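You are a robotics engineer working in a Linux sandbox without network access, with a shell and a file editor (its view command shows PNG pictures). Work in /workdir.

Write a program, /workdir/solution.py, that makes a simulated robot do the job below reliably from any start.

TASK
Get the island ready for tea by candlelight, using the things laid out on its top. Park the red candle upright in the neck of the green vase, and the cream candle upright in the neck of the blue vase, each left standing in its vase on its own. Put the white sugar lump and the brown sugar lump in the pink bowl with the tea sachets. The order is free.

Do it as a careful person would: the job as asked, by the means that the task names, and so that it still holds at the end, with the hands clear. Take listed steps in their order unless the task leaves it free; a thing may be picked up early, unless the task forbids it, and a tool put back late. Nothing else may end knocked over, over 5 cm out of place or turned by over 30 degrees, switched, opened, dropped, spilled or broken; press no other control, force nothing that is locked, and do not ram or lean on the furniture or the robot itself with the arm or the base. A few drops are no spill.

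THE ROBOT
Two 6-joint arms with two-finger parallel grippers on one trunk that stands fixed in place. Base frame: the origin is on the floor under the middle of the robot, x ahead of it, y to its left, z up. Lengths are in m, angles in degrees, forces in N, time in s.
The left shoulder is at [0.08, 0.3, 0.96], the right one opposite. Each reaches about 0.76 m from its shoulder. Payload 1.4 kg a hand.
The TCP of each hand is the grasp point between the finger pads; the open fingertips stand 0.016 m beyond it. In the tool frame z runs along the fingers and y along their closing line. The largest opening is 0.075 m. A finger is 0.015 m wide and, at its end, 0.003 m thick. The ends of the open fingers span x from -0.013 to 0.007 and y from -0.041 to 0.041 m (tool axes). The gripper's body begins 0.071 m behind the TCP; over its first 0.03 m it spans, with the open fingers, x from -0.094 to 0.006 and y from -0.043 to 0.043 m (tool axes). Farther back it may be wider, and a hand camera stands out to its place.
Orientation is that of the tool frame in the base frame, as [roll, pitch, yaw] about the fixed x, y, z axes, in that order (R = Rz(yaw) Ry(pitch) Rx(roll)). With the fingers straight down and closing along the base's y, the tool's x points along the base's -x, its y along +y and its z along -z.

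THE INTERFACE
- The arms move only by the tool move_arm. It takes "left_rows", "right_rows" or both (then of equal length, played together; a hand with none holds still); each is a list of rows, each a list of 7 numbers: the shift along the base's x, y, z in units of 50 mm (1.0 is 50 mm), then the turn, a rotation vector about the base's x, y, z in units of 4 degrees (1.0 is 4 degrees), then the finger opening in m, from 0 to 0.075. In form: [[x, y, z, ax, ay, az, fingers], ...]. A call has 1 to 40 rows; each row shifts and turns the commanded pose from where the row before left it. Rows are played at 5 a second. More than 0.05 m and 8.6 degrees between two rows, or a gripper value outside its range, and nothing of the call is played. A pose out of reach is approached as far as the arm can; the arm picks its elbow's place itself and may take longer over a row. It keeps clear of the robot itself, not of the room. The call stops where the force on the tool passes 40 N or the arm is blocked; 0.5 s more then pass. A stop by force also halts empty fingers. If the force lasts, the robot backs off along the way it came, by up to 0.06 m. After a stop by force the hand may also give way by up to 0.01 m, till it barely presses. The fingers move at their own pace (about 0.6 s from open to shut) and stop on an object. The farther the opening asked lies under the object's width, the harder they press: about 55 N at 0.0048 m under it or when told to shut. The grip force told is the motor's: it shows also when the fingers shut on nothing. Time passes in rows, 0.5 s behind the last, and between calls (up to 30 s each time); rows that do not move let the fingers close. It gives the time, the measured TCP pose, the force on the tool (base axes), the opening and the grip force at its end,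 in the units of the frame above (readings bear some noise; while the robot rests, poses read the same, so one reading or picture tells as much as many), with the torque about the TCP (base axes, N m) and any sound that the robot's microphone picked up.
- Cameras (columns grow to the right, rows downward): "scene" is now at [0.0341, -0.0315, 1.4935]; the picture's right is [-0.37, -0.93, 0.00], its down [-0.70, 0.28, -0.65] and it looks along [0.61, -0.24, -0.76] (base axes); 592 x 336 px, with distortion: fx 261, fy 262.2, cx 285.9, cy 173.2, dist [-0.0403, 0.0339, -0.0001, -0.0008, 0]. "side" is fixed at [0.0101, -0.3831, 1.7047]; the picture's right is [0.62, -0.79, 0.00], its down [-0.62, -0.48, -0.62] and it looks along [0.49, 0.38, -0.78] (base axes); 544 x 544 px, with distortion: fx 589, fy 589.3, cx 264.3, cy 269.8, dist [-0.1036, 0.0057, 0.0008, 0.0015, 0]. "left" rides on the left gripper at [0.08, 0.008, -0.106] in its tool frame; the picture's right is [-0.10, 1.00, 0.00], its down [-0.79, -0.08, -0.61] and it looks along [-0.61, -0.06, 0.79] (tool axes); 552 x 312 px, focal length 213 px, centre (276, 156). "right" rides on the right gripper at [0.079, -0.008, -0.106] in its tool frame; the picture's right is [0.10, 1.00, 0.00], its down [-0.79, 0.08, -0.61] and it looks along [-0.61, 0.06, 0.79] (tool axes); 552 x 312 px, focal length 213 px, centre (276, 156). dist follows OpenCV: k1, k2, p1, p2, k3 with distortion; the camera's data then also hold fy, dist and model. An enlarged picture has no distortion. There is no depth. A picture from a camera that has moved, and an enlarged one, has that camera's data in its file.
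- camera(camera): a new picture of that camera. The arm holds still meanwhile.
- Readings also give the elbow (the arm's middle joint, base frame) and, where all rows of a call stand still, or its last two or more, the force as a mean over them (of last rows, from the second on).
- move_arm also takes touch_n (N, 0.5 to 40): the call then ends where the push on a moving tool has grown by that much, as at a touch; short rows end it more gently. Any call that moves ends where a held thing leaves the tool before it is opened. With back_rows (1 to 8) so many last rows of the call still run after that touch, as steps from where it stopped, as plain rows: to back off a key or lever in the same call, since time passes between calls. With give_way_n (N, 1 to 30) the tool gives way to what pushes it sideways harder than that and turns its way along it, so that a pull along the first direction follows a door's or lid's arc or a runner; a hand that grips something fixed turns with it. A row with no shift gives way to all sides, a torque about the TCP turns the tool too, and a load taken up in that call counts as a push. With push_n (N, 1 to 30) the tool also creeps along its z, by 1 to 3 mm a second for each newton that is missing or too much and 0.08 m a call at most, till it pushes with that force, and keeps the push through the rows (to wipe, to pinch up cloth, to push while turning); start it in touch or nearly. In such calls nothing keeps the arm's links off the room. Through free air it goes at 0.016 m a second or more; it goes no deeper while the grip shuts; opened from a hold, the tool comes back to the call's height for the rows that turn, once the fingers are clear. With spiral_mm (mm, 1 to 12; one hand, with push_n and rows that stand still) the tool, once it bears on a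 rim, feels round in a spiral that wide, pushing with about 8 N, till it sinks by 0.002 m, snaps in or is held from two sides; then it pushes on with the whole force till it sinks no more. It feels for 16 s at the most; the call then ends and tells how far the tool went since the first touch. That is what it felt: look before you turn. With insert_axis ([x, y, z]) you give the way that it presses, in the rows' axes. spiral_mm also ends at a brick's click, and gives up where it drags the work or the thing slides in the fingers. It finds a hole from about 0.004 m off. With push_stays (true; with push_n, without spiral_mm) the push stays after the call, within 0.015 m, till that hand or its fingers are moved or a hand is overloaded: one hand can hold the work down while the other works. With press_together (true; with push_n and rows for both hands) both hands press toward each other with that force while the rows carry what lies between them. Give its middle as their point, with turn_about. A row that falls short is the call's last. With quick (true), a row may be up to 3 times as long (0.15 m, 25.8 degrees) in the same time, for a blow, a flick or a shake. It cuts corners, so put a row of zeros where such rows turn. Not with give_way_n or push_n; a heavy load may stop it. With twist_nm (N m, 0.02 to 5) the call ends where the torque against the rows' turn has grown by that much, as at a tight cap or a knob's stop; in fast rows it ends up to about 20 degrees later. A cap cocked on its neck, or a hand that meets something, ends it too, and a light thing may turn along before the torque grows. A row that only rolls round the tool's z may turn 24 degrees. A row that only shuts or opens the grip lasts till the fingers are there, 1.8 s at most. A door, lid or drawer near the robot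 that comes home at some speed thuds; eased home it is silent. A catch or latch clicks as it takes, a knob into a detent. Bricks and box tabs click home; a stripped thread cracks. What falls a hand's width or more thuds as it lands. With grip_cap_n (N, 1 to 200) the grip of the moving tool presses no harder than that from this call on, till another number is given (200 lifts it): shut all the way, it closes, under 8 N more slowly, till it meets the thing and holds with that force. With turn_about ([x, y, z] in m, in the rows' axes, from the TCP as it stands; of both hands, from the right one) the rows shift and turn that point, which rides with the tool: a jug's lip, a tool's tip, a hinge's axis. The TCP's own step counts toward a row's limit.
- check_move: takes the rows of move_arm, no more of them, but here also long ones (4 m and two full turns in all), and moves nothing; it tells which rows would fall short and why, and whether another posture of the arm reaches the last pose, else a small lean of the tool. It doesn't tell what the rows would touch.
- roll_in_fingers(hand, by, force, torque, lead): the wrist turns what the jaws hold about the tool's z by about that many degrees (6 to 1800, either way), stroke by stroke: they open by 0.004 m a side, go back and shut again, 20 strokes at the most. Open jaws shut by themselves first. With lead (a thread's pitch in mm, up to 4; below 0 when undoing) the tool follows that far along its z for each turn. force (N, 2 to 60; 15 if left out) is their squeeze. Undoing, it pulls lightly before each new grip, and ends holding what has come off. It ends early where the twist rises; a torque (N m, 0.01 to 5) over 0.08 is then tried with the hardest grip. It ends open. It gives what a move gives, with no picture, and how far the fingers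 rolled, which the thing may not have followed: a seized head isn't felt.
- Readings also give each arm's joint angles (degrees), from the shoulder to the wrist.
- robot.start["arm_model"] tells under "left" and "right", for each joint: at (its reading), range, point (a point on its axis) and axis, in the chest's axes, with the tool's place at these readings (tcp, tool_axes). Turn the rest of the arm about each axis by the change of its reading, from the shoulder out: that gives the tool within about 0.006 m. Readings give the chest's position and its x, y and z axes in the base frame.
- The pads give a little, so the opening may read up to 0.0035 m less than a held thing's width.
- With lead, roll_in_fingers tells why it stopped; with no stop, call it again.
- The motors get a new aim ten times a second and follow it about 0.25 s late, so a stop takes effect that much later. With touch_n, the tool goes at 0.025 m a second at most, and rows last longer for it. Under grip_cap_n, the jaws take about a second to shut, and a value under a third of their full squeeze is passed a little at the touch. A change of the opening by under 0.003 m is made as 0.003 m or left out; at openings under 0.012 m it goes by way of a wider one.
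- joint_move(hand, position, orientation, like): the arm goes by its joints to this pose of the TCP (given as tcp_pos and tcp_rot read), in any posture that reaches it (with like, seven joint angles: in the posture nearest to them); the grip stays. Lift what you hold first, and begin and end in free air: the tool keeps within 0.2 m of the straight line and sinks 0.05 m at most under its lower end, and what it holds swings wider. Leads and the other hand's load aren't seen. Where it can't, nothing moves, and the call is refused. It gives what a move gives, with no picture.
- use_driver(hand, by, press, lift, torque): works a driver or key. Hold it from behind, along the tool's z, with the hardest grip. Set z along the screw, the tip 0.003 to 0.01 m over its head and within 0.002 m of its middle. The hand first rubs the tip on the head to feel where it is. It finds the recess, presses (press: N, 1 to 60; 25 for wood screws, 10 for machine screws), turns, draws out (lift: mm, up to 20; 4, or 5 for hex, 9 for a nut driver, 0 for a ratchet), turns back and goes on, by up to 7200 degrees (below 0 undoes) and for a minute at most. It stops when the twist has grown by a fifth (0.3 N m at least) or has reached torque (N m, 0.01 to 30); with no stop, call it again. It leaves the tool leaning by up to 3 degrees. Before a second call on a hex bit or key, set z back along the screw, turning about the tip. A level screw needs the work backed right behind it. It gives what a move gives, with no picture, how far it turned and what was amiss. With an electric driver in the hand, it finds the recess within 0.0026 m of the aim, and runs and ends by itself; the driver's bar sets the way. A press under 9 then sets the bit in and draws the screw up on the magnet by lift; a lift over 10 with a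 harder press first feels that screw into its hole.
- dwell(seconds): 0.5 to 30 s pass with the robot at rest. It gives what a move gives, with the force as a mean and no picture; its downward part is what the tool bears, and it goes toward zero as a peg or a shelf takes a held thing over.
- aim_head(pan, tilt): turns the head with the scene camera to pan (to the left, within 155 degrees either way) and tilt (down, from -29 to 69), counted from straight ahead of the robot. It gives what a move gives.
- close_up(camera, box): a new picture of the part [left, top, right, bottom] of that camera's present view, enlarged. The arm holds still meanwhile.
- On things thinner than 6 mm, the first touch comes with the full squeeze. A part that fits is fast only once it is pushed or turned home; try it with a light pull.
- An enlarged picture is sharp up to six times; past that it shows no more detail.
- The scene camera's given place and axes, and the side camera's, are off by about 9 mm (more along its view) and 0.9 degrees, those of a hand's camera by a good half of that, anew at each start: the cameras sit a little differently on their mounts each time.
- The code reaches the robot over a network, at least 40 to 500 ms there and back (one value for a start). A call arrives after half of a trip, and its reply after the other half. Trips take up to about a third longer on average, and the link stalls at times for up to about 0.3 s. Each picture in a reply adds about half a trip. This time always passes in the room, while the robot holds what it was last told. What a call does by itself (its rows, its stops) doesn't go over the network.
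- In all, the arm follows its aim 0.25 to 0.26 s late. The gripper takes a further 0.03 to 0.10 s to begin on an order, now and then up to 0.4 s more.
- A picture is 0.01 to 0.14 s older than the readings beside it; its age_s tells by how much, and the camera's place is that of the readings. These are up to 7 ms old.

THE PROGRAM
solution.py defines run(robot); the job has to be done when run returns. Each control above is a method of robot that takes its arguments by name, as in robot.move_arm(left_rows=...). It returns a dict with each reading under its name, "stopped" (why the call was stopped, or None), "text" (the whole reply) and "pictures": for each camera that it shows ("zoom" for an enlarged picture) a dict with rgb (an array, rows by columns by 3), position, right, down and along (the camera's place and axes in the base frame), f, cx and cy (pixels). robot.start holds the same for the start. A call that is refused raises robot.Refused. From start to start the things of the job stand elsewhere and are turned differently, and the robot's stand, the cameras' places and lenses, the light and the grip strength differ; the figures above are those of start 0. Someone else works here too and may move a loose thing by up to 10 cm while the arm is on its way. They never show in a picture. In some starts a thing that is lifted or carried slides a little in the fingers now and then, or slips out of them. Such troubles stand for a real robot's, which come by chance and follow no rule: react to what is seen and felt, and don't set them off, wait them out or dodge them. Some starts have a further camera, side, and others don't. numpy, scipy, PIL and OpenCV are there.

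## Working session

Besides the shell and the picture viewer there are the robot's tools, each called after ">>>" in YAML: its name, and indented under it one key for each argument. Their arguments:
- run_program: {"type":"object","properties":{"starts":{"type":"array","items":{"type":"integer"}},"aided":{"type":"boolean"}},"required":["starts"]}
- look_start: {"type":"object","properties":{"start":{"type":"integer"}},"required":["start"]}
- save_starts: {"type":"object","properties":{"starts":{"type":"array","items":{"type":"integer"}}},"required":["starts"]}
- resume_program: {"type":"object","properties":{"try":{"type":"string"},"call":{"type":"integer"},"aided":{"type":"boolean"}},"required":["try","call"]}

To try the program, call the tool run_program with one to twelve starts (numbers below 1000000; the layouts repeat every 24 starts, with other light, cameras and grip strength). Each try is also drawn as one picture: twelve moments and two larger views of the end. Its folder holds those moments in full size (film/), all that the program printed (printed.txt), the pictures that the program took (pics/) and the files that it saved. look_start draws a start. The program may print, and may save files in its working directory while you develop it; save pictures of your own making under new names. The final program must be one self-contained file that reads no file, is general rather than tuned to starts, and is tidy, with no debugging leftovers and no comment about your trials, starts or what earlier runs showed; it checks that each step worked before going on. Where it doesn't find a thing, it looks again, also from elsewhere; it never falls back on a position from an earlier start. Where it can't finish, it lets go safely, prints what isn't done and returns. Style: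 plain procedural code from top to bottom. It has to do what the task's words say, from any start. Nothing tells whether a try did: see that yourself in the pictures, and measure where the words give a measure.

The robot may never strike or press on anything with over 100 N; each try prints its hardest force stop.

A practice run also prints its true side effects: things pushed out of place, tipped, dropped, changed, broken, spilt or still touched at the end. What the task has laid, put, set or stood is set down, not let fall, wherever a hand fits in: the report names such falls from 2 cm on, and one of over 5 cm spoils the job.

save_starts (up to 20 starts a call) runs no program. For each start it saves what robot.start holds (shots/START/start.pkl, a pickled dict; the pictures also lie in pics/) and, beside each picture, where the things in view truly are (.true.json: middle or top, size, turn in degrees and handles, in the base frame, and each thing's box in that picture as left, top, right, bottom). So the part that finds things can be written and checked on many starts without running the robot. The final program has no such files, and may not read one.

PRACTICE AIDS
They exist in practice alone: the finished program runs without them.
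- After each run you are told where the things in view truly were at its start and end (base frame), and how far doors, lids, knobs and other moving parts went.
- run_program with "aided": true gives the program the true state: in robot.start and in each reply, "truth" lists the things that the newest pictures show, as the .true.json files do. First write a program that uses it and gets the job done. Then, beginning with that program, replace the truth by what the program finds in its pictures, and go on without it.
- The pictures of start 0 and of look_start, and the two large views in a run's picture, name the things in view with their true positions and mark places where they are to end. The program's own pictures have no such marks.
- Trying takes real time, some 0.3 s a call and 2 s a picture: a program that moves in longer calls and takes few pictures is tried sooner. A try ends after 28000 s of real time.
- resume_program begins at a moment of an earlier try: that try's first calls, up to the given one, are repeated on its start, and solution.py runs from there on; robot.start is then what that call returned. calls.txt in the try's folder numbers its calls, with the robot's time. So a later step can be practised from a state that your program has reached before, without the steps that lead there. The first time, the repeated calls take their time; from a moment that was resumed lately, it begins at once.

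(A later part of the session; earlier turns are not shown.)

View /tmp/m621b.png

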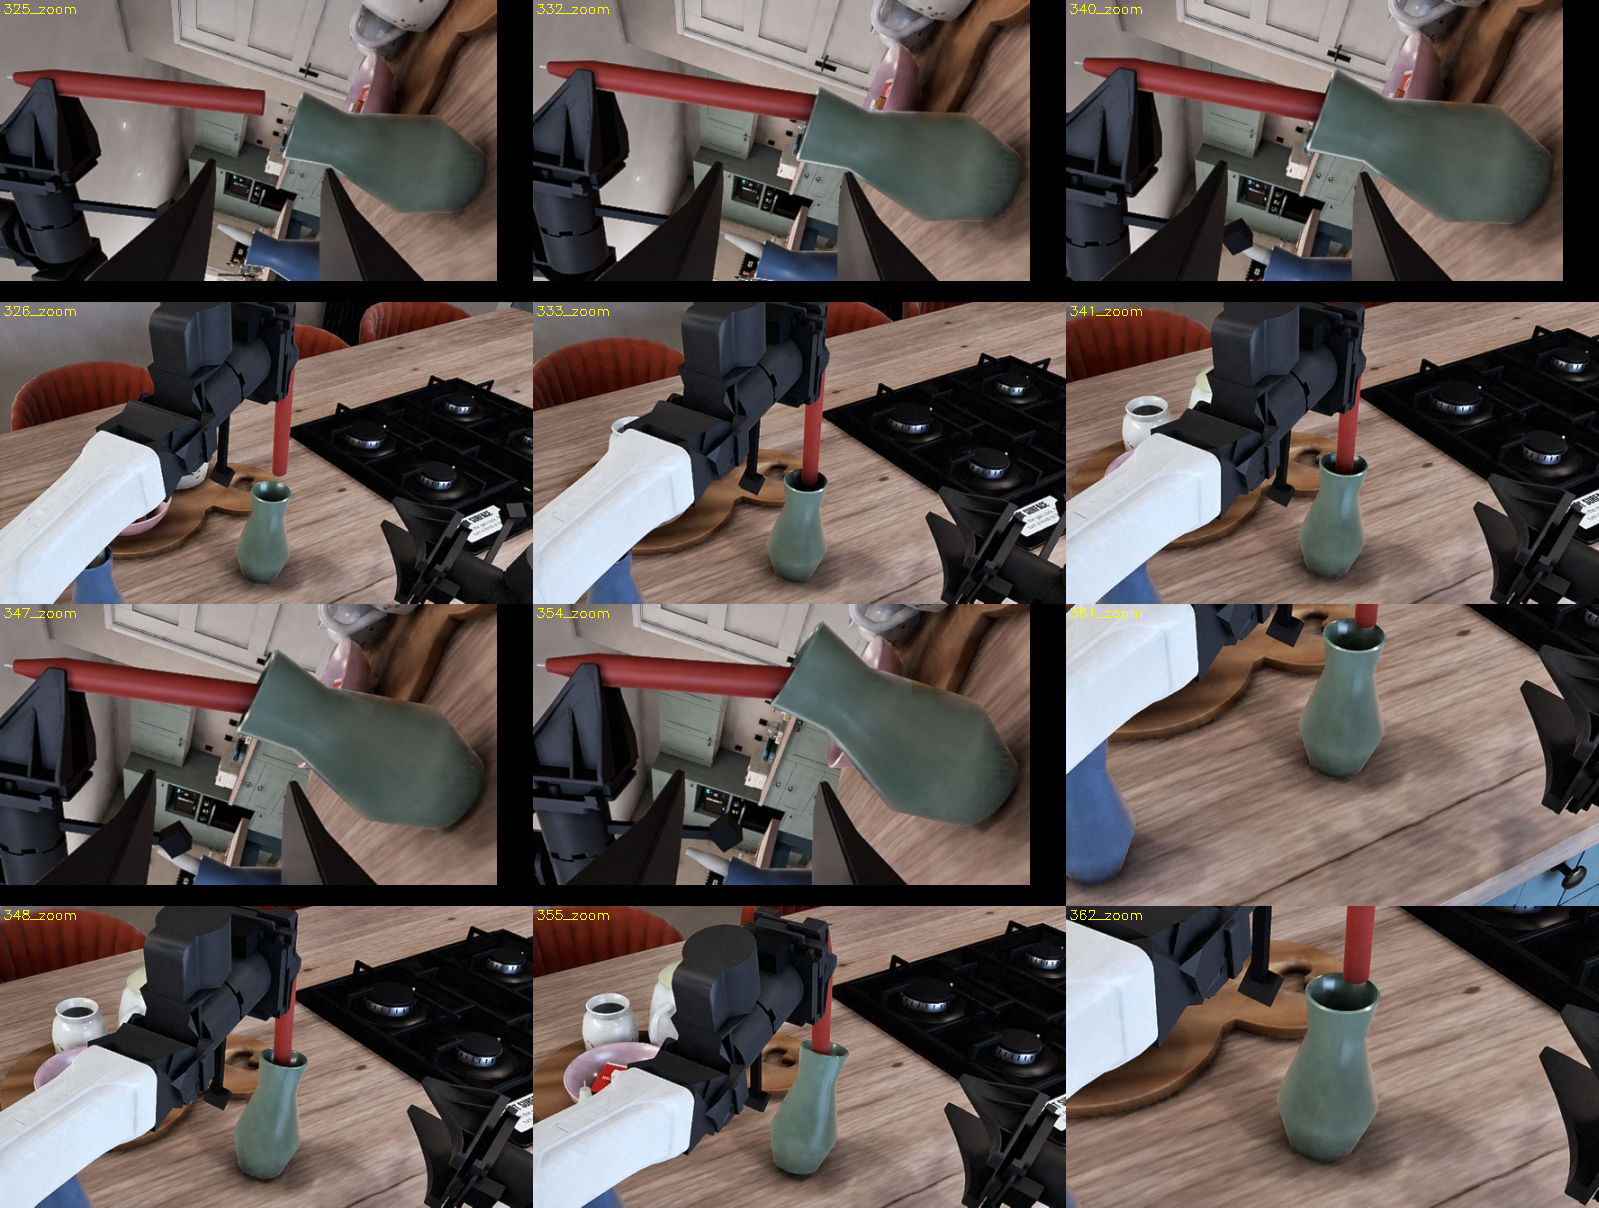

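```bash
cd /workdir && sed -n 420,900p main.py
```

```text
def sample(image, pixels):
    flat = pixels.reshape(len(pixels), -1, 2).astype(np.float32)
    values = cv2.remap(image, flat[..., 0], flat[..., 1], cv2.INTER_LINEAR, borderMode=cv2.BORDER_REPLICATE)
    return values.reshape(pixels.shape[:-1] + image.shape[2:])


def wide_view(w, camera):
    return w.head if camera == "scene" else view_of(camera, w.robot.start["pictures"][camera])


def take_picture(w, camera, points=None, margin=8):
    """A picture of all that the camera sees, or enlarged to the given points and a margin in pixels."""
    wide = wide_view(w, camera)
    low, high = np.zeros(2), wide.size
    if points is not None:
        pixels = np.clip(project(w, wide, points), 0, wide.size)
        half = wide.size * np.clip(((np.ptp(pixels, axis=0) / 2 + margin) / wide.size).max(), 1 / 12, 1 / 2)
        middle = np.clip((pixels.min(0) + pixels.max(0)) / 2, half, wide.size - half)
        low, high = middle - half, middle + half
    box = [int(round(v)) for v in (*low, *high)]
    picture = w.robot.close_up(camera=camera, box=box)["pictures"]["zoom"]
    view = view_of(camera, picture)
    if camera != "scene":
        R = view.axes @ LENS_AXES[camera].T
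        set_joint_reading(w, camera, solve(camera, view.at - R @ LENS[camera], R))
    tones = tones_of(picture["rgb"])
    view.tones = (tones - wood_tones(w, view, tones)).astype(np.float32)
    return view


def wood_tones(w, view, tones):
    """The table top's tones in this camera, which stand in for a white balance."""
    pixels = np.stack(np.meshgrid(np.arange(0, view.size[0], 4), np.arange(0, view.size[1], 4)), -1).reshape(-1, 2)
    spots, found = unproject(w, view, pixels, TABLE), tones[pixels[:, 1], pixels[:, 0]]
    last = w.wood.get(view.camera, USUAL_WOOD)
    change = found - last
    woody = (abs(change[:, :2]) < 0.11).all(1) & (abs(change[:, 2]) < 0.7) & (abs(change[:, 0] + change[:, 1]) < 0.12)
    woody &= np.linalg.norm(spots - work_middle(w), axis=1) < 0.22 if w.room is None else room_at(w, spots) > 0.02
    if woody.mean() > 0.02:
        w.wood[view.camera] = np.median(found[woody], 0)
    return w.wood.get(view.camera, USUAL_WOOD)


def aim_head(w, pan, tilt):
    take_readings(w, w.robot.aim_head(pan=float(pan), tilt=float(tilt)))
    w.head = view_of("scene", w.robot.camera(camera="scene")["pictures"]["scene"])


MAP_ORIGIN, MAP_STEP, MAP_CELLS = np.array([0.1, -1.0]), 0.005, (200, 400)


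def silhouettes(w, view):
    """The pixels that the known things take up."""
    mask = np.zeros(view.size[::-1], np.uint8)
    for name in w.turned:
        p, R = thing_pose(w, name)
        for piece in shape_of(w, name):
            pixels = project(w, view, p + piece @ R.T)
            if abs(pixels).max() < 3000:
                cv2.fillConvexPoly(mask, cv2.convexHull(pixels.round().astype(np.int32)), 1)
    return cv2.dilate(mask, np.ones((5, 5), np.uint8)) > 0


def map_table(w):
    """Map how far each spot of the wooden top lies from its edge, the hob, the tray and anything unknown."""
    view = take_picture(w, "scene")
    cells = np.stack(np.meshgrid(*map(np.arange, MAP_CELLS), indexing="ij"), -1)
    pixels = project(w, view, np.concatenate([MAP_ORIGIN + MAP_STEP * cells, np.full(MAP_CELLS + (1,), TABLE)], -1))
    wood = likeness(sample(view.tones, pixels), "wood") * in_view(view, pixels)
    wood = (cv2.GaussianBlur(wood.astype(np.float32), (0, 0), 1.5) > 0.5).astype(np.uint8)
    shaded = sample(silhouettes(w, view).astype(np.uint8), pixels)
    disc = cv2.getStructuringElement(cv2.MORPH_ELLIPSE, (11, 11))
    bare = cv2.morphologyEx(cv2.morphologyEx(wood | shaded, cv2.MORPH_CLOSE, disc), cv2.MORPH_OPEN, disc)
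    _, labels, stats, _ = cv2.connectedComponentsWithStats(bare)
    bare = (labels == 1 + stats[1:, cv2.CC_STAT_AREA].argmax()).astype(np.uint8)
    bare &= cv2.fillConvexPoly(np.zeros_like(bare), cv2.convexHull(cv2.findNonZero(bare & wood)), 1)
    w.room = cv2.distanceTransform(np.pad(bare, 1), cv2.DIST_L2, 5)[1:-1, 1:-1] * MAP_STEP


def room_at(w, P):
    cell = np.clip(np.round((P[..., :2] - MAP_ORIGIN) / MAP_STEP), 0, np.array(MAP_CELLS) - 1).astype(int)
    return w.room[cell[..., 0], cell[..., 1]]


# ---------------------------------------------------------------- fitting outlines to pictures

def in_front(piece, depth):
    """A convex piece without its part that lies next to the lens or behind it."""
    kept = depth > 0.025
    share = (0.025 - depth[~kept, None]) / (depth[kept] - depth[~kept, None])
    cuts = piece[~kept, None] + share[..., None] * (piece[kept] - piece[~kept, None])
    return np.vstack([piece[kept], cuts.reshape(-1, 3)]) if kept.any() else piece


def outline(w, view, name, x):
    """Points along the part of a thing's outline that is in the picture: where they are on the thing,
    their pixels and their outward normals; and the share of the outline that they stand for."""
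    (p, R), (eye, axes) = thing_pose(w, name, x), camera_pose(w, view, x)
    pieces = [in_front(piece, (p + piece @ R.T - eye) @ axes[:, 2]) for piece in shape_of(w, name)]
    flats = [project(w, view, p + piece @ R.T, x).astype(np.float32) for piece in pieces]
    hulls = [cv2.convexHull(flat, returnPoints=False)[:, 0] for flat in flats]
    parts, shown = [], []
    for k, (piece, flat, first) in enumerate(zip(pieces, flats, hulls)):
        second, depth = np.roll(first, -1), (p + piece @ R.T - eye) @ axes[:, 2]
        lengths = np.linalg.norm(flat[second] - flat[first], axis=1) + 1e-6
        passed = np.r_[0, np.cumsum(lengths)]
        steps = np.linspace(0, passed[-1], int(np.clip(passed[-1] / 3, 40, 3000)), endpoint=False)
        edge = np.searchsorted(passed, steps, "right") - 1
        i, j, share = first[edge], second[edge], (steps - passed[edge]) / lengths[edge]
        pixels = flat[i] + (flat[j] - flat[i]) * share[:, None]
        normals = (flat[j] - flat[i])[:, ::-1] * [1, -1] / lengths[edge, None]
        normals *= np.sign(((pixels - flat[first].mean(0)) * normals).sum(1))[:, None]
        shown.append((np.minimum(depth[i], depth[j]) > 0.02) & in_view(view, pixels))
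        keep = np.flatnonzero(shown[-1])[::1 + shown[-1].sum() // 220]
        for m in range(len(pieces)):
            if m != k:
                keep = [n for n in keep if cv2.pointPolygonTest(flats[m][hulls[m]], pixels[n].tolist(), True) < -1]
        share = share * depth[i] / np.maximum(share * depth[i] + (1 - share) * depth[j], 1e-6)
        parts.append([a[keep] for a in (piece[i] + (piece[j] - piece[i]) * share[:, None], pixels, normals)])
    return *(np.concatenate(a) for a in zip(*parts)), np.concatenate(shown).mean()


def hidden(w, eye, P, things, arms):
    """Which of the points P are hidden from an eye by the named things or by the arms, given as {hand: joints}."""
    distance = np.linalg.norm(eye - P, axis=-1, keepdims=True)
    toward = (eye - P) / distance
    ray = P[..., None, :] + toward[..., None, :] * np.minimum(np.arange(0.008, 0.45, 0.011), distance)[..., None]
    covered = np.zeros(toward.shape[:-1], bool)
    for name in things:
        covered |= (gap_to(w, name, ray) < 0.001).any(-1)
    for hand, q in arms.items():
        centres, radii = arm_balls(hand, q, w.width[hand])
        arm = chain(hand, q)
        centres, radii = np.vstack([centres, np.linspace(arm.root, arm.elbow, 5)]), np.r_[radii, [0.055] * 5]
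        offset = centres - P[..., None, :]
        along = np.clip((offset * toward[..., None, :]).sum(-1), 0, distance)
        aside = np.linalg.norm(offset - along[..., None] * toward[..., None, :], axis=-1)
        covered |= (aside < 1.1 * radii + 0.003).any(-1)
    return covered


def visible_outline(w, view, name, x):
    """The part of the outline that nothing known is in front of, and its share of the whole."""
    local, pixels, normals, share = outline(w, view, name, x)
    keep = np.ones(len(local), bool)
    if kind(name) == "fingers":
        keep &= local[:, 2] > -0.011
    elif keep.any():
        p, R = thing_pose(w, name, x)
        others = [other for other in w.turned if other != name and (kind(name), kind(other)) != ("bowl", "lump")]
        arms = {hand: joints(w, hand, x) for hand in HANDS if hand != view.camera}
        keep &= (likeness(sample(view.tones, pixels[:, None])[:, 0], "black") < 0.8) | (view.camera == "scene")
        keep[keep] = ~hidden(w, camera_pose(w, view, x)[0], p + local[keep] @ R.T, others, arms)
    return local[keep], pixels[keep], normals[keep], share * keep.sum() / max(len(keep), 1)


def blends_in(w, view, name):
    """Whether a pale thing may show by its edges alone: against the room's walls, or in the shade of a hand."""
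    if colour_of(name) == "white":
        return view.camera != "scene"
    return colour_of(name) == "cream" and place_of(w, name)[2] > TABLE + 0.025


def edginess(view, pixels, normals, gap):
    step = sample(view.tones, pixels + gap * normals) - sample(view.tones, pixels - gap * normals)
    return ramp(np.linalg.norm(step * [1, 1, 0.35], axis=-1), 0.03, 0.09)


def best_shift(w, view, name, pixels, normals, reach):
    """The shift of an outline at which its inside looks most like the thing and its outside least, and how much so.
    The lit half of a pale thing can pass for the whole, so a long shift has to fit it much better."""
    like, pale = likeness(view.tones, colour_of(name)), blends_in(w, view, name)
    best, step = np.zeros(2), max(1.0, reach / 16)
    for span, step in ((reach, step), (step, step / 3)):
        axis, gap = np.arange(-span, span + step / 2, step), max(2.5, step)
        shifts = best + np.stack(np.meshgrid(axis, axis), -1).reshape(-1, 2)
        moved = shifts[:, None] + pixels
        contrast = sample(like, moved - gap * normals) - sample(like, moved + gap * normals)
        if pale:
            contrast = (contrast + edginess(view, moved, normals, gap)) / 2
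        scores = (contrast * in_view(view, moved)).mean(-1)
        best = shifts[np.argmax(scores - (0.15 if pale else 0.03) * (np.linalg.norm(shifts, axis=1) / reach) ** 2)]
    return best, scores.max()


def find_edges(w, view, name, pixels, normals, reach):
    """Seek the thing's edge along each normal: its offset, and its sharpness, which is 0 where there is none."""
    offsets = np.arange(-reach - 4, reach + 4.1, 0.5)
    track = pixels[:, None] + offsets[:, None] * normals[:, None]
    tones = sample(view.tones, track)
    total = np.cumsum(likeness(tones, colour_of(name)), 1)
    drop = np.clip((2 * total[:, 8:-8] - total[:, :-16] - total[:, 16:]) / 8, 0.45 * blends_in(w, view, name), 1)
    slope = np.linalg.norm((tones[:, 9:-7] - tones[:, 7:-9]) * [1, 1, 0.35], axis=-1)
    own_finger = (likeness(tones[:, 16:], "black") > 0.6) & (kind(name) != "fingers")
    strength = drop ** 2 * slope * in_view(view, track[:, 8:-8]) * ~own_finger
    rows, peak = np.arange(len(pixels)), strength.argmax(1)
    near = np.clip(peak[:, None] + np.arange(-2, 3), 0, strength.shape[1] - 1)
    weights = strength[rows[:, None], near] ** 2 + 1e-12
    found = (drop[rows, peak] > 0.25) & (strength[rows, peak] > 0.003) & (slope[rows, peak] > 0.02)
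    return (offsets[8:-8][near] * weights).sum(1) / weights.sum(1), slope[rows, peak] * found


def agreement(w, view, name, pixels, normals):
    """The share of an outline that has the thing's colour inside and not outside; a glaze mirrors near its edge."""
    if not len(pixels):
        return 0.0
    scale = pixels_per_mm(w, view, name)
    depths = 1.5 + scale * np.array([0.3, 1, 3, 6] if kind(name) in ("vase", "bowl") else [0.3, 1])
    inner = sample(view.tones, pixels[:, None] - depths[:, None] * normals[:, None])
    outer = sample(view.tones, (pixels + (2 + 0.8 * scale) * normals)[:, None])[:, 0]
    agrees = likeness(inner, colour_of(name)).max(1) - likeness(outer, colour_of(name)) > 0.3
    if blends_in(w, view, name):
        agrees |= edginess(view, pixels[:, None], normals[:, None], 1.5)[:, 0] > 0.5
    return agrees.sum() / max((agrees | (likeness(outer, "black") < 0.6) | (kind(name) == "fingers")).sum(), 12)


def pixel_slopes(w, view, name, local, x):
    """Pixels of points on a thing, and their derivatives by the state."""
    states = x + 1e-5 * np.vstack([np.zeros(len(x)), np.eye(len(x))])
    p, R = thing_pose(w, name, states)
    pixels = project(w, view, p[:, None] + local @ inverse(R), states)
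    return pixels[0], np.moveaxis(pixels[1:] - pixels[0], 0, -1) / 1e-5


def pixels_per_mm(w, view, name):
    return 0.001 * view.f / np.linalg.norm(place_of(w, name) - camera_pose(w, view)[0])


def fuse(w, x, marks):
    """One step of an iterated Kalman update from marks: (derivatives, misfits, their covariance)."""
    information, pull = np.zeros_like(w.cov), np.zeros_like(x)
    for slopes, misfit, noise in marks:
        weighted = np.linalg.solve(noise, slopes).T
        information += weighted @ slopes
        pull += weighted @ (misfit + slopes @ (x - w.x))
    cov = np.linalg.solve(np.eye(len(x)) + w.cov @ information, w.cov)
    return w.x + cov @ pull, (cov + cov.T) / 2


def match(w, view, names):
    """Fit the named things to a picture.  Gives the new state, its covariance and, for each thing
    that should be in sight, the share of its outline that was found."""
    x, cov, marks, sights, quality, reach = w.x, w.cov, [], [], {}, 4.0
    for name in names:
        local, pixels, normals, share = visible_outline(w, view, name, x)
        if len(local) < (12 if share > 0.15 else 50):
            continue
        quality[name] = 0.0
        sights.append(pixel_slopes(w, view, name, local, x)[1])
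        slopes = sights[-1].mean(0)
        doubt = np.sqrt(np.linalg.eigvalsh(slopes @ cov @ slopes.T).max())
        shift, score = best_shift(w, view, name, pixels, normals, min(3 * doubt + 3, 120))
        if score > 0.15:
            marks.append((slopes, shift + slopes @ (x - w.x), np.eye(2) * (1.5 + 0.1 * doubt) ** 2))
            x, cov = fuse(w, w.x, marks)
    for slopes in sights:
        reach = max(reach, 2 * np.sqrt(((slopes @ cov) * slopes).sum((1, 2)).max()))
    for reach in np.round(2 * np.geomspace(min(reach, 20), 3, 5)) / 2:
        marks = []
        for name in quality:
            local, pixels, normals, _ = visible_outline(w, view, name, x)
            if len(local) < 6:
                continue
            quality[name] = agreement(w, view, name, pixels, normals)
            offsets, sharpness = find_edges(w, view, name, pixels, normals, reach)
            found = sharpness > 0
            if found.sum() >= 6:
                normals, offsets = normals[found], offsets[found]
                slopes = np.einsum("ni,nij->nj", normals, pixel_slopes(w, view, name, local[found], x)[1])
                error = np.hypot(0.5, 0.25 * pixels_per_mm(w, view, name))
                outlying = (1 + (offsets / max(1.5 * error, reach / 2.5)) ** 2) ** 2
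                own = 4 * (error ** 2 + (0.05 / sharpness[found]) ** 2) * outlying
                marks.append((slopes, offsets, np.diag(own) + error ** 2 * (1 + 0.5 * normals @ normals.T)))
        x, cov = fuse(w, x, marks)
    return x, cov, quality


def observe(w, view, names, least=0.45):
    """Learn from the things that a picture shows as expected.  Gives those with their fit, and the missing ones."""
    names, missing = [name for name in names if name in w.turned or kind(name) == "fingers"], []
    while True:
        x, cov, quality = match(w, view, names)
        worst = min(quality, key=quality.get, default=None)
        if worst is None or quality[worst] >= least:
            w.x, w.cov = x, cov
            return quality, missing
        names.remove(worst)
        if visible_outline(w, view, worst, w.x)[3] > 0.45:
            missing.append(worst)


# ---------------------------------------------------------------- keeping clear

def minimise(w, cost, low, high, count=300, rounds=8, first=()):
    """An evolutionary search for the numbers between low and high that cost least: gives them and their cost."""
    low, high = np.array(low, float), np.array(high, float)
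    trials = np.vstack([*first, w.random.uniform(low, high, (4 * count, len(low)))])
    costs = cost(trials)
    for step in np.geomspace(0.1, 0.01, rounds):
        best = np.argsort(costs)[:count // 15]
        parents = trials[w.random.choice(best, count)]
        steps = step * w.random.choice([0.3, 1], (count, 1)) * (high - low) * w.random.normal(size=parents.shape)
        children = np.clip(parents + steps, low, high)
        trials, costs = np.vstack([trials[best], children]), np.r_[costs[best], cost(children)]
    return trials[costs.argmin()], costs.min()


def shortfall(have, need):
    """A cost that is 0 where there is all that is needed, and 1 where there is nothing."""
    return (np.maximum(need - have, 0) / need) ** 2


def strain(w, hand, q):
    """The cost of being near a joint's limit or the end of the arm's reach."""
    read, bend = q - joint_error(w, hand), q[..., 2] - ELBOW_BEND
    spare_reach = (1 - np.cos(np.maximum(bend, 0)) + np.minimum(bend, 0)) * UPPER_ARM * FOREARM / (UPPER_ARM + FOREARM)
    spare_turn = np.minimum(read - LOWEST, HIGHEST - read).min(-1)
    return np.maximum(shortfall(spare_turn, 8 * DEG), shortfall(spare_reach, 0.01))


def things_gap(w, P, skip=()):
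    """Distance from points to the robot's trunk and the things that stand about."""
    gap = np.hypot(P[..., 0], P[..., 1]) - 0.13
    for name in w.turned:
        if name not in skip and w.holder[name] is None:
            gap = np.minimum(gap, gap_to(w, name, P))
    return gap


def arm_gap(w, hand, P, q=None):
    """Distance from points to an arm, as it stands or at joint angles q."""
    arm = chain(hand, joints(w, hand) if q is None else q)
    palm = arm.p + arm.R @ [-0.04, 0, -0.075]
    bones = [(arm.root, arm.elbow, 0.08), (arm.elbow, arm.wrist, 0.07), (arm.wrist, arm.knuckle, 0.08),
             (arm.knuckle, palm, 0.07), (palm, arm.p, 0.05), (palm, arm.p + arm.R @ LENS[hand], 0.04)]
    return np.min([segment_gap(P, a, b) - radius for a, b, radius in bones], 0)


def load_balls(name, p, R):
    balls = LOAD_BALLS[kind(name)]
    return p[..., None, :] + balls[:, :3] @ inverse(R), balls[:, 3]


def clearance(w, hand, q):
    """How far an arm at joint angles q, with what it holds, stays from the table, the things and the other arm.
    While a vase or the bowl is unaccounted for, it could stand anywhere on the table."""
    centres, radii = arm_balls(hand, q, w.width[hand])
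    load = load_of(w, hand)
    if load:
        arm = chain(hand, q)
        more = load_balls(load, *compose((arm.p, arm.R), own_pose(w, load)))
        centres, radii = np.concatenate([centres, more[0]], -2), np.r_[radii, more[1]]
    gap = np.minimum(things_gap(w, centres), np.minimum(centres[..., 2] - TABLE, arm_gap(w, OTHER[hand], centres)))
    if any(name not in w.turned for name in GOALS.values()):
        gap = np.minimum(gap, column_gap(0.4 - centres[..., 0], centres[..., 2] - TABLE - VASE_RIM))
    return (gap - radii).min(-1)


def route(w, hand, goal, margin):
    """A smooth path of joint angles that keeps a margin where its ends allow, and a load low over the table."""
    start, load = joints(w, hand), load_of(w, hand)
    ends, strained = clearance(w, hand, np.array([start, goal])), strain(w, hand, np.array([start, goal])).max()
    span = min(1.0, 0.25 + abs(goal - start).max())

    def paths(bends, count):
        t = (1 - np.cos(np.linspace(0, np.pi, count)[:, None])) / 2
        return start + t * (goal - start) + np.sin(np.pi * t * [1, 2, 3]) / [1, 2, 4] @ bends.reshape(-1, 3, 6)

    def lack(q):
        steps = np.linalg.norm(np.diff(q, axis=1, prepend=q[:, :1]) * [0.5, 0.45, 0.4, 0.25, 0.2, 0.1], axis=-1)
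        gone = np.cumsum(steps, 1)
        need = np.minimum(margin, np.minimum(ends[0] + 0.2 * gone, ends[1] + 0.2 * (gone[:, -1:] - gone)))
        return (need - clearance(w, hand, q)) / np.maximum(need, 0.01), steps

    def cost(bends):
        q = paths(bends, 30)
        short, steps = lack(q)
        short = np.maximum(short, 0) ** 2 + np.maximum(strain(w, hand, q) - strained, 0)
        toll = 0.3 + 10 * short
        if load:
            arm = chain(hand, q)
            at = arm.p + arm.R @ own_pose(w, load)[0]
            toll += 2.5 * (at[..., 2] - TABLE) + 0.7 * shortfall(room_at(w, at), 0.07)
        return 3 * short.max(1) + (toll * steps).sum(1) + 2 * steps.max(1)

    best = np.zeros(18)
    if not load and lack(paths(best, 60))[0].max() < 0.05:
        return paths(best, 60)[0]
    for count, width in ((90, 0.4), (150, 0.8), (300, 0.8)):
        best = minimise(w, cost, [-width * span] * 18, [width * span] * 18, count, 10, [best])[0]
        q = paths(best, 90)
        if lack(q)[0].max() < 0.45 and strain(w, hand, q).max() < max(1, strained + 0.1):
            return q[0]
    raise Setback(f"the {hand} arm finds no free way")


# ---------------------------------------------------------------- moving

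def play(w, hand, aims):
    """Lead the arm's aim through some joint readings and let it come to rest; tells why it was stopped, if it was."""
    aims = np.vstack([w.aim[hand], aims, aims[-1], aims[-1]])
    arm = chain(hand, aims)
    turns = Rotation.from_matrix(arm.R[1:] @ inverse(arm.R[:-1])).as_rotvec()
    rows = np.c_[np.diff(arm.p, axis=0) / 0.05, turns / (4 * DEG), np.full(len(turns), w.grip[hand])]
    for part in np.array_split(np.arange(len(rows)), (len(rows) + 39) // 40):
        reply = w.robot.move_arm(**{hand + "_rows": rows[part].tolist()})
        take_readings(w, reply)
        w.aim[hand] = w.read[hand] if reply["stopped"] else aims[part[-1] + 1]
        load = load_of(w, hand)
        if load and w.width[hand] < 0.006:
            lose(w, load)
            raise Setback(f"the {load} has slipped out of the fingers")
        if reply["stopped"]:
            break
    return reply["stopped"]


def follow(w, hand, path, pace, lead=0.0):
    """Move along a path of true joint angles that begins where the arm is, starting and ending gently.
    The soft joints trail their aim, which is to end with the given lead on them."""
    leads = np.linspace(w.aim[hand] - w.read[hand], lead + np.zeros(6), len(path))
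    path = path - joint_error(w, hand) + leads
    path[1:] = np.clip(path[1:], LOWEST - 2 * DEG, HIGHEST + 2 * DEG)
    arm = chain(hand, path)
    turned = Rotation.from_matrix(arm.R[1:] @ inverse(arm.R[:-1])).magnitude()
    effort = np.max([np.linalg.norm(np.diff(arm.p, axis=0), axis=1) / 0.035, turned / (7 * DEG),
                     abs(np.diff(path, axis=0)).max(1) / (6 * DEG)], 0)
    effort = np.r_[0, np.cumsum(effort + 1e-9)]
    t = np.linspace(0, 1, int(1.5 * effort[-1] / pace) + 2)[1:]
    aims = np.stack([np.interp(t * t * (3 - 2 * t) * effort[-1], effort, joint) for joint in path.T], -1)
    stopped = play(w, hand, aims)
    if stopped:
        raise Setback(f"the {hand} arm was {stopped}")


def travel(w, hand, goal, margin=0.04):
    w.trail = []
    if abs(goal - joints(w, hand)).max() > 1.5 * DEG:
        follow(w, hand, route(w, hand, goal, margin), 0.6 if load_of(w, hand) else 1.0)


def park(w, hand):
    if abs(PARKED[hand] - joints(w, hand)).max() > 10 * DEG and not load_of(w, hand):
        travel(w, hand, PARKED[hand])


def glide(w, hand, p, R):
    """Move the tool slowly along a straight line to a true pose."""
    (now_p, now_R), t = tool_pose(w, hand), np.linspace(0, 1, 12)[:, None]
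    path = solve(hand, now_p + t * (p - now_p), spin(t * Rotation.from_matrix(R @ now_R.T).as_rotvec()) @ now_R)
    if strain(w, hand, path[-1]) > 2.5:
        raise Setback(f"the {hand} arm cannot reach that far")
    pace = 0.2 if np.linalg.norm(p - now_p) < 0.04 else 0.35
    follow(w, hand, path, pace, np.clip(w.aim[hand] - w.read[hand], -2.5 * DEG, 2.5 * DEG))


def set_fingers(w, hand, width):
    """Open or shut the fingers.  A stop by force may halt them on their way; then they are told again."""
    w.grip[hand] = width
    for _ in range(3):
        if not play(w, hand, np.tile(w.aim[hand], (3, 1))):
            return


def viewpoint(w, hand, spot, distance, wish, aim=(0, -0.35, 1)):
    """Joint angles at which a hand's camera has a free view of a spot; wish(q, eye) is a further cost."""
    def cost(q):
        arm = chain(hand, q)
        eye = arm.p + arm.R @ LENS[hand]
        sight = apply(inverse(arm.R @ LENS_AXES[hand]), spot - eye)
        way = spot + np.linspace(0.2, 1, 12)[:, None] * (eye - spot)[:, None]
        blocked = shortfall(np.minimum(things_gap(w, way), arm_gap(w, OTHER[hand], way) + 0.02).min(1), 0.015)
        off_aim, off_range = 1 - unit(sight) @ unit(np.array(aim)), np.log(np.linalg.norm(sight, axis=1) / distance)
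        return (10 * off_aim + 0.5 * off_range ** 2 + 8 * shortfall(clearance(w, hand, q), 0.07)
                + strain(w, hand, q) + 0.1 * blocked + wish(q, eye))

    q = minimise(w, cost, LOWEST, HIGHEST, rounds=12)[0]
    if clearance(w, hand, q) < 0.04:
        raise Setback(f"the {hand} hand finds no place to look from")
    return q
```

```bash
cd /workdir
sed -n 80,200p dev/debug.py; sed -n 900,1130p main.py
```

```text
def new_world(robot):
    _D.w = _new_world(robot); return _D.w
def _state(w):
    sd = np.sqrt(np.diag(w.cov))
    for k in SLOT:
        if kind(k) in ('mount', 'offset'):
            u = np.array([1000] * 3 + [1 / DEG] * 3) if kind(k) == 'mount' else 1 / DEG
            _log(k, w.x[SLOT[k]] * u, '+-', sd[SLOT[k]] * u)
def _wrap(fn):
    f = globals().get(fn)
    if f is None: return
    def g(w, *a, **k):
        _log('>>', fn, *[x for x in a if isinstance(x, str)])
        r = f(w, *a, **k)
        if fn in ('calibrate',): _state(w)
        return r
    globals()[fn] = g
for _fn in ('calibrate', 'survey', 'fetch', 'pick', 'deliver', 'set_down', 'put_in_bowl', 'stand_in_vase', 'find', 'clear_hand'): _wrap(_fn)
_print = print
def print(*a, **k):
    if 'file' not in k: _log('PRINT', *a); return _print(str(a[0])[:70], *a[1:])
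    _print(*a, **k)
_SAVE = True
_run = run
def run(robot):
    try:
        _run(_Robot(robot))
    except BaseException:
        _log(_tb.format_exc()); raise
    finally:
        if _D.w is not None: _state(_D.w)
        _print('calls', _D.calls, 'pics', _D.n, 't', _D.t, 'cpu', round(_time.process_time()))
_settle, _glide, _plan_pick, _plan_bowl, _plan_vase, _plan_spot = settle, glide, plan_pick, plan_bowl, plan_vase, plan_spot
def glide(w, hand, p, R, **k):
    q0 = joints(w, hand); _glide(w, hand, p, R, **k); a = tool_pose(w, hand)
    _log('   glide asked', np.degrees(solve(hand, p, R) - q0), 'miss', (a[0] - p) * 1000, 'dq', np.degrees(joints(w, hand) - solve(hand, p, R)), 'lead', np.degrees(w.aim[hand] - w.read[hand]))
def plan_pick(w, name):
    t = _time.process_time(); _D.quiet = True; rs = _plan_pick(w, name); _D.quiet = False
    r = min(rs, key=lambda r: r[0], default=None)
    _log('plan_pick', name, r and f"{r[0]:.2f} {r[1]} {r[2][0] * 1000} q{np.degrees(solve(r[1], *compose(thing_pose(w, name), r[2]))).round()}", f'cpu {_time.process_time() - t:.1f}')
    return rs
_D.quiet = False
def plan_bowl(w, hand, *a):
    r = _plan_bowl(w, hand, *a); _D.quiet or _log('  plan_bowl', hand, r[0][:3] * 1000, np.degrees(r[0][3:]), f'{r[1]:.2f}'); return r
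def plan_vase(w, hand, name, *a):
    r = _plan_vase(w, hand, name, *a)
    if not _D.quiet: _log('  plan_vase', hand, np.degrees(r[0][:2]), f'{r[0][2]*1000:.0f} {r[1]:.2f}')
    return r
def plan_spot(w, hand, name, *a):
    r = _plan_spot(w, hand, name, *a); _log('  plan_spot', hand, r[0][:2] * 1000, f'{np.degrees(r[0][2]):.0f} {r[1]:.2f}'); return r
_find_at_goal = find_at_goal
def find_at_goal(w, name):
    r = _find_at_goal(w, name); _log('AT GOAL', name, r, _err(w, name)); return r
_final_grips = final_grips
def final_grips(w, name):
    q = _D.quiet; _D.quiet = True; r = _final_grips(w, name); _D.quiet = q; return r
_check_load = check_load
def check_load(w, hand, name, *a):
    p0, R0 = own_pose(w, name); _D.quiet = True; _check_load(w, hand, name, *a); _D.quiet = False; p, R = own_pose(w, name)
    _log(f'check_load v{_D.n}', name, p0 * 1000, '->', p * 1000, 'turn', np.degrees(Rotation.from_matrix(R @ R0.T).as_rotvec()), _err(w, name))
    return q


# ---------------------------------------------------------------- finding things

MIDDLE = {"vase": 0.07, "bowl": 0.06, "candle": 0.01, "lump": 0.007}
SILHOUETTE = {"vase": 0.0095, "bowl": 0.015, "candle": 0.0033, "lump": 0.00035}
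BOWL_GRID = np.stack(np.meshgrid(*[np.linspace(-0.11, 0.11, 221)] * 2, [SACHET_TOP], indexing="ij"), -1)[:, :, 0]
LOOKALIKE_TURNS = {"vase": [0], "bowl": [0], "candle": [0, np.pi], "lump": [0, 30 * DEG, 60 * DEG]}


def candidates(w, view, name):
    """Blobs that have a thing's colour and about its size, the likeliest first: their place and yaw."""
    mask = (likeness(view.tones, colour_of(name)) > 0.5) & ~silhouettes(w, view)
    _, labels, stats, middles = cv2.connectedComponentsWithStats(mask.astype(np.uint8))
    height, (eye, axes) = TABLE + MIDDLE[kind(name)], camera_pose(w, view)
    spots = unproject(w, view, middles, height)
    pixel_areas = ((spots - eye) @ axes[:, 2]) ** 3 / np.linalg.norm(spots - eye, axis=1) / view.f ** 2
    misfits = abs(np.log(stats[:, cv2.CC_STAT_AREA] * pixel_areas / SILHOUETTE[kind(name)]))
    likely = (misfits < 1.2) & (spots[:, 0] > 0.25) & (np.hypot(spots[:, 0], spots[:, 1]) < 1.15)
    if kind(name) in THICKNESS:
        likely &= (room_at(w, spots) > 0) & (things_gap(w, spots) > -0.002)
    blobs = []
    misfits += 4 * np.linalg.norm(spots - w.last_seen.get(name, work_middle(w)), axis=1)
    for k in sorted(np.flatnonzero(likely[1:]) + 1, key=lambda k: misfits[k]):
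        patch = unproject(w, view, np.argwhere(labels == k)[:, ::-1], height)[:, :2]
        longest = np.linalg.svd(patch - patch.mean(0), full_matrices=False)[2][0]
        blobs.append((spots[k], np.arctan2(longest[1], longest[0])))
    return blobs


def find_in(w, view, name):
    """Take a close look at each candidate in a picture, till the thing's outline fits one of them."""
    for spot, yaw in candidates(w, view, name)[:4]:
        believe_on_table(w, name, spot, yaw, 0.2, 20 * DEG if kind(name) == "lump" else 5 * DEG)
        slopes = pixel_slopes(w, view, name, np.zeros((1, 3)), w.x)[1][0]
        doubt = (4 if kind(name) == "lump" else 15) * pixels_per_mm(w, view, name)
        w.x, w.cov = fuse(w, w.x, [(slopes, np.zeros(2), doubt ** 2 * np.eye(2))])
        close, fits = take_picture(w, view.camera, points_of(w, name), 12), []
        for extra in LOOKALIKE_TURNS[kind(name)]:
            w.turned[name] = turn(2, yaw + extra)
            x, cov, quality = match(w, close, [name])
            fits.append((quality.get(name, 0), x, cov, w.turned[name]))
        best = max(fits, key=lambda fit: fit[0])
        if best[0] > 0.68:
            w.x, w.cov, w.turned[name] = best[1:]
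            return True
        forget(w, name)
    return False


def square(middle, half):
    return np.array([(middle[0] + dx, middle[1] + dy, TABLE + dz)
                     for dx in (-half, half) for dy in (-half, half) for dz in (0, 0.05)])


def search_pictures(w, name):
    """Pictures in which a lost thing may show: from the head first, then from the hands."""
    if name in w.last_seen:
        yield take_picture(w, "scene", square(w.last_seen[name], 0.13))
    for hand in HANDS:
        park(w, hand)
    yield take_picture(w, "scene")
    middle = w.last_seen.get(name, work_middle(w))
    tiles = [np.array([x, y, TABLE]) for x in (0.44, 0.68) for y in np.arange(-0.6, 0.61, 0.24)]
    tiles.sort(key=lambda tile: np.linalg.norm(tile - middle))
    for tile in tiles:
        if w.room is None or room_at(w, square(tile, 0.08)).max() > 0:
            yield take_picture(w, "scene", square(tile, 0.13))
    for tile in tiles[:5]:
        hand = "left" if tile[1] > 0 else "right"
        if not load_of(w, hand):
            overhead = viewpoint(w, hand, tile, 0.35, lambda q, eye: 0.5 * np.linalg.norm((eye - tile)[:, :2], axis=1))
            travel(w, hand, overhead)
            yield look(w, hand)
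            park(w, hand)


def along_sight(P, eye, height):
    return P + (P - eye) * (height - P[..., 2:]) / (P - eye)[..., 2:]


def bowl_contents(w, camera):
    """The tones seen through the bowl's mouth, laid out on the grid over the sachets, and the camera's place."""
    view, middle = look(w, camera, points_of(w, "pink bowl")), place_of(w, "pink bowl")
    eye, arms = camera_pose(w, view)[0], {hand: joints(w, hand) for hand in HANDS if hand != camera}
    mouth = along_sight(middle + BOWL_GRID, eye, TABLE + BOWL_RIM)
    pixels = project(w, view, mouth)
    free = (np.linalg.norm((mouth - middle)[..., :2], axis=-1) < BOWL_RADIUS - 0.003) & in_view(view, pixels)
    free[free] = ~hidden(w, eye, mouth[free], [], arms)
    return np.where(free[..., None], sample(view.tones, pixels), np.nan), eye


def patch_in_bowl(w, name, camera, allowed, width):
    """Take a patch of a lump's colour in the allowed part of the bowl for that lump, if it is so many mm wide."""
    tones, eye = bowl_contents(w, camera)
    mask = ((likeness(tones, colour_of(name)) > 0.5) & allowed).astype(np.uint8)
    mask = cv2.morphologyEx(mask, cv2.MORPH_OPEN, np.ones((width, width)))
    _, labels, stats, _ = cv2.connectedComponentsWithStats(mask)
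    areas = stats[1:, cv2.CC_STAT_AREA]
    if areas.max(initial=0) >= 30:
        spot = place_of(w, "pink bowl") + BOWL_GRID[labels == 1 + areas.argmax()].mean(0)
        believe(w, name, along_sight(spot, eye, spot[2] + RESTING["lump"]), np.eye(3), [0.005] * 3 + [0] * 3)
    return name in w.turned


def find_in_bowl(w, name):
    """Whether a lump has appeared in the bowl.  Behind the near wall, only a hand's camera can see it."""
    was_there = ~(likeness(w.bowl_before, colour_of(name)) < 0.3)
    if patch_in_bowl(w, name, "scene", cv2.dilate(was_there.astype(np.uint8), np.ones((5, 5))) == 0, 3):
        return True
    middle = place_of(w, "pink bowl") + SACHET_TOP * UP
    hand = min(HANDS, key=lambda hand: np.linalg.norm(middle - shoulder(hand)) + 10 * bool(load_of(w, hand)))
    travel(w, hand, viewpoint(w, hand, middle, 0.28, lambda q, eye: 3 * (1 - unit(eye - middle)[:, 2])), 0.06)
    return patch_in_bowl(w, name, hand, np.linalg.norm(BOWL_GRID[..., :2], axis=-1) < 0.068, 6)


def find_in_vase(w, name):
    """Whether a candle stands upright on the floor of its vase."""
    neck = place_of(w, GOALS[name]) + NECK * UP
    for lean in [np.zeros(3), *(7 * DEG * heading(np.arange(4) * np.pi / 2))]:
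        R = spin(lean) @ turn(1, -np.pi / 2)
        believe(w, name, neck + 0.007 * np.cross(lean, UP) / (7 * DEG) + (VASE_FLOOR - CANDLE_FOOT - NECK) * UP, R,
                [0.004, 0.004, 0.003, 3 * DEG, 3 * DEG, 0])
        view = take_picture(w, "scene", np.vstack([points_of(w, name), points_of(w, GOALS[name])]), 12)
        if name in observe(w, view, [GOALS[name], name], 0.55)[0]:
            p, R = thing_pose(w, name)
            in_mouth = sample(view.tones, project(w, view, p + np.array([[0.055], [0.06]]) * R[:, 0]))
            upright = R[2, 0] > np.cos(15 * DEG) and np.linalg.norm(p - neck) < 0.018
            if upright and likeness(in_mouth, colour_of(name)).max() > 0.5:
                return True
    forget(w, name)
    return False


def find_at_goal(w, name):
    if GOALS.get(name) in w.turned and (find_in_bowl if kind(name) == "lump" else find_in_vase)(w, name):
        w.placed.add(name)
    return name in w.placed


def find(w, name):
    """Seek a thing all over the table, and at its goal if it has been near there."""
    w.sought.add(name)
    goal = GOALS.get(name)
    if name in w.last_seen and goal in w.turned and np.linalg.norm((w.last_seen[name] - place_of(w, goal))[:2]) < 0.15:
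        for hand in HANDS:
            park(w, hand)
        if find_at_goal(w, name):
            return
    found = any(find_in(w, view, name) for view in search_pictures(w, name))
    if found and name == "pink bowl" and w.bowl_before is None:
        w.bowl_before = bowl_contents(w, "scene")[0]


def look(w, camera, points=None):
    """Take a picture and learn from all that it shows.  The view tells what was seen and what was missed."""
    view = take_picture(w, camera, points)
    names = [name for name in THINGS if kind(name) != "lump" or not (w.holder.get(name) or name in w.placed)]
    view.seen, view.missed = observe(w, view, names)
    return view


def survey(w):
    """Take the hands away, turn the head to the things, map the table and find them all."""
    for hand in HANDS:
        p, R = tool_pose(w, hand)
        glide(w, hand, p + max(0, TABLE + 0.11 - p[2]) * UP, R)
        park(w, hand)
    aim_head(w, 0, 45)
    for name in THINGS[:2]:
        find(w, name)
    middle = work_middle(w)
    aim_head(w, np.arctan2(middle[1], middle[0]) / DEG, 45)
    for name in THINGS[:3]:
        if name not in w.turned:
            find(w, name)
    map_table(w)
    for name in THINGS[3:]:
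        find(w, name)
    w.sought.clear()


def calibrate(w, hand):
    """Fit a hand's camera to its fingertips, then the arm's joints to views of the things from several postures."""
    spots = np.array([(x, y, TABLE) for x in np.arange(0.35, 0.7, 0.02) for y in np.arange(-0.6, 0.6, 0.02)])
    free = np.minimum(np.minimum(room_at(w, spots), things_gap(w, spots)), 0.1)
    spot = spots[np.argmax(free - 0.1 * np.linalg.norm(spots - shoulder(hand), axis=1))]
    travel(w, hand, viewpoint(w, hand, spot, 0.24, lambda q, eye: 0.1 * q[:, 5] ** 2, aim=(0, -0.08, 1)), 0.06)
    for width in (0.035, 0.055):
        set_fingers(w, hand, width)
        observe(w, take_picture(w, hand, points_of(w, hand + " fingers"), 20), [hand + " fingers"])
    set_fingers(w, hand, OPEN)
    for wrist in ((0, 0), (25, 65), (-25, 0), (0, -65)):
        def wish(q, eye):
            return 0.4 * ((q[:, 4:] - np.array(wrist) * DEG * SIDE[hand]) ** 2).sum(1)
        travel(w, hand, viewpoint(w, hand, work_middle(w) + 0.03 * UP, 0.33, wish), 0.06)
        look(w, hand)
    park(w, hand)


def review(w):
    """Check with the head that the things are where they were, and give up those that are not.
    A candle that has been shifted along itself still fits most of its outline."""
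    def amiss(name, view):
        lies = kind(name) == "candle" and name not in w.placed
        return name in view.missed or lies and view.seen.get(name, 1) < 0.75

    loose = [name for name in w.turned if w.holder[name] is None]
    view = look(w, "scene", np.vstack([points_of(w, name) for name in loose]) if loose else None)
    gone = [name for name in loose if amiss(name, view) and amiss(name, look(w, "scene", points_of(w, name)))]
    for name in gone:
        if name in w.turned:
            lose(w, name)
    if gone:
        raise Setback("the " + " and the ".join(gone) + " moved")


# ---------------------------------------------------------------- planning
# A grip is the tool's pose in the frame of the thing that it holds.  Costs are 0 where there is room
# all round and about 1 at a touch or at a joint's limit.

AFFORDABLE = 0.6
RELEASE = 0.025
ROCKING = 0.016  # how far a tilted lump rocks sideways as it lands, in m a radian
SWINGS = [(sign * angle * DEG, 0) for angle in (8, 16, 28, 40, 52, 64, 76) for sign in (-1, 1)]
SLIDES = [(0, shift) for shift in (-0.075, -0.05, -0.025, 0.025, 0.05, 0.075)]
MOST_PICKS, MOST_DELIVERIES = 12, 4
NEAR_WICK = 0.068
HOVER = VASE_RIM + 0.025
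```

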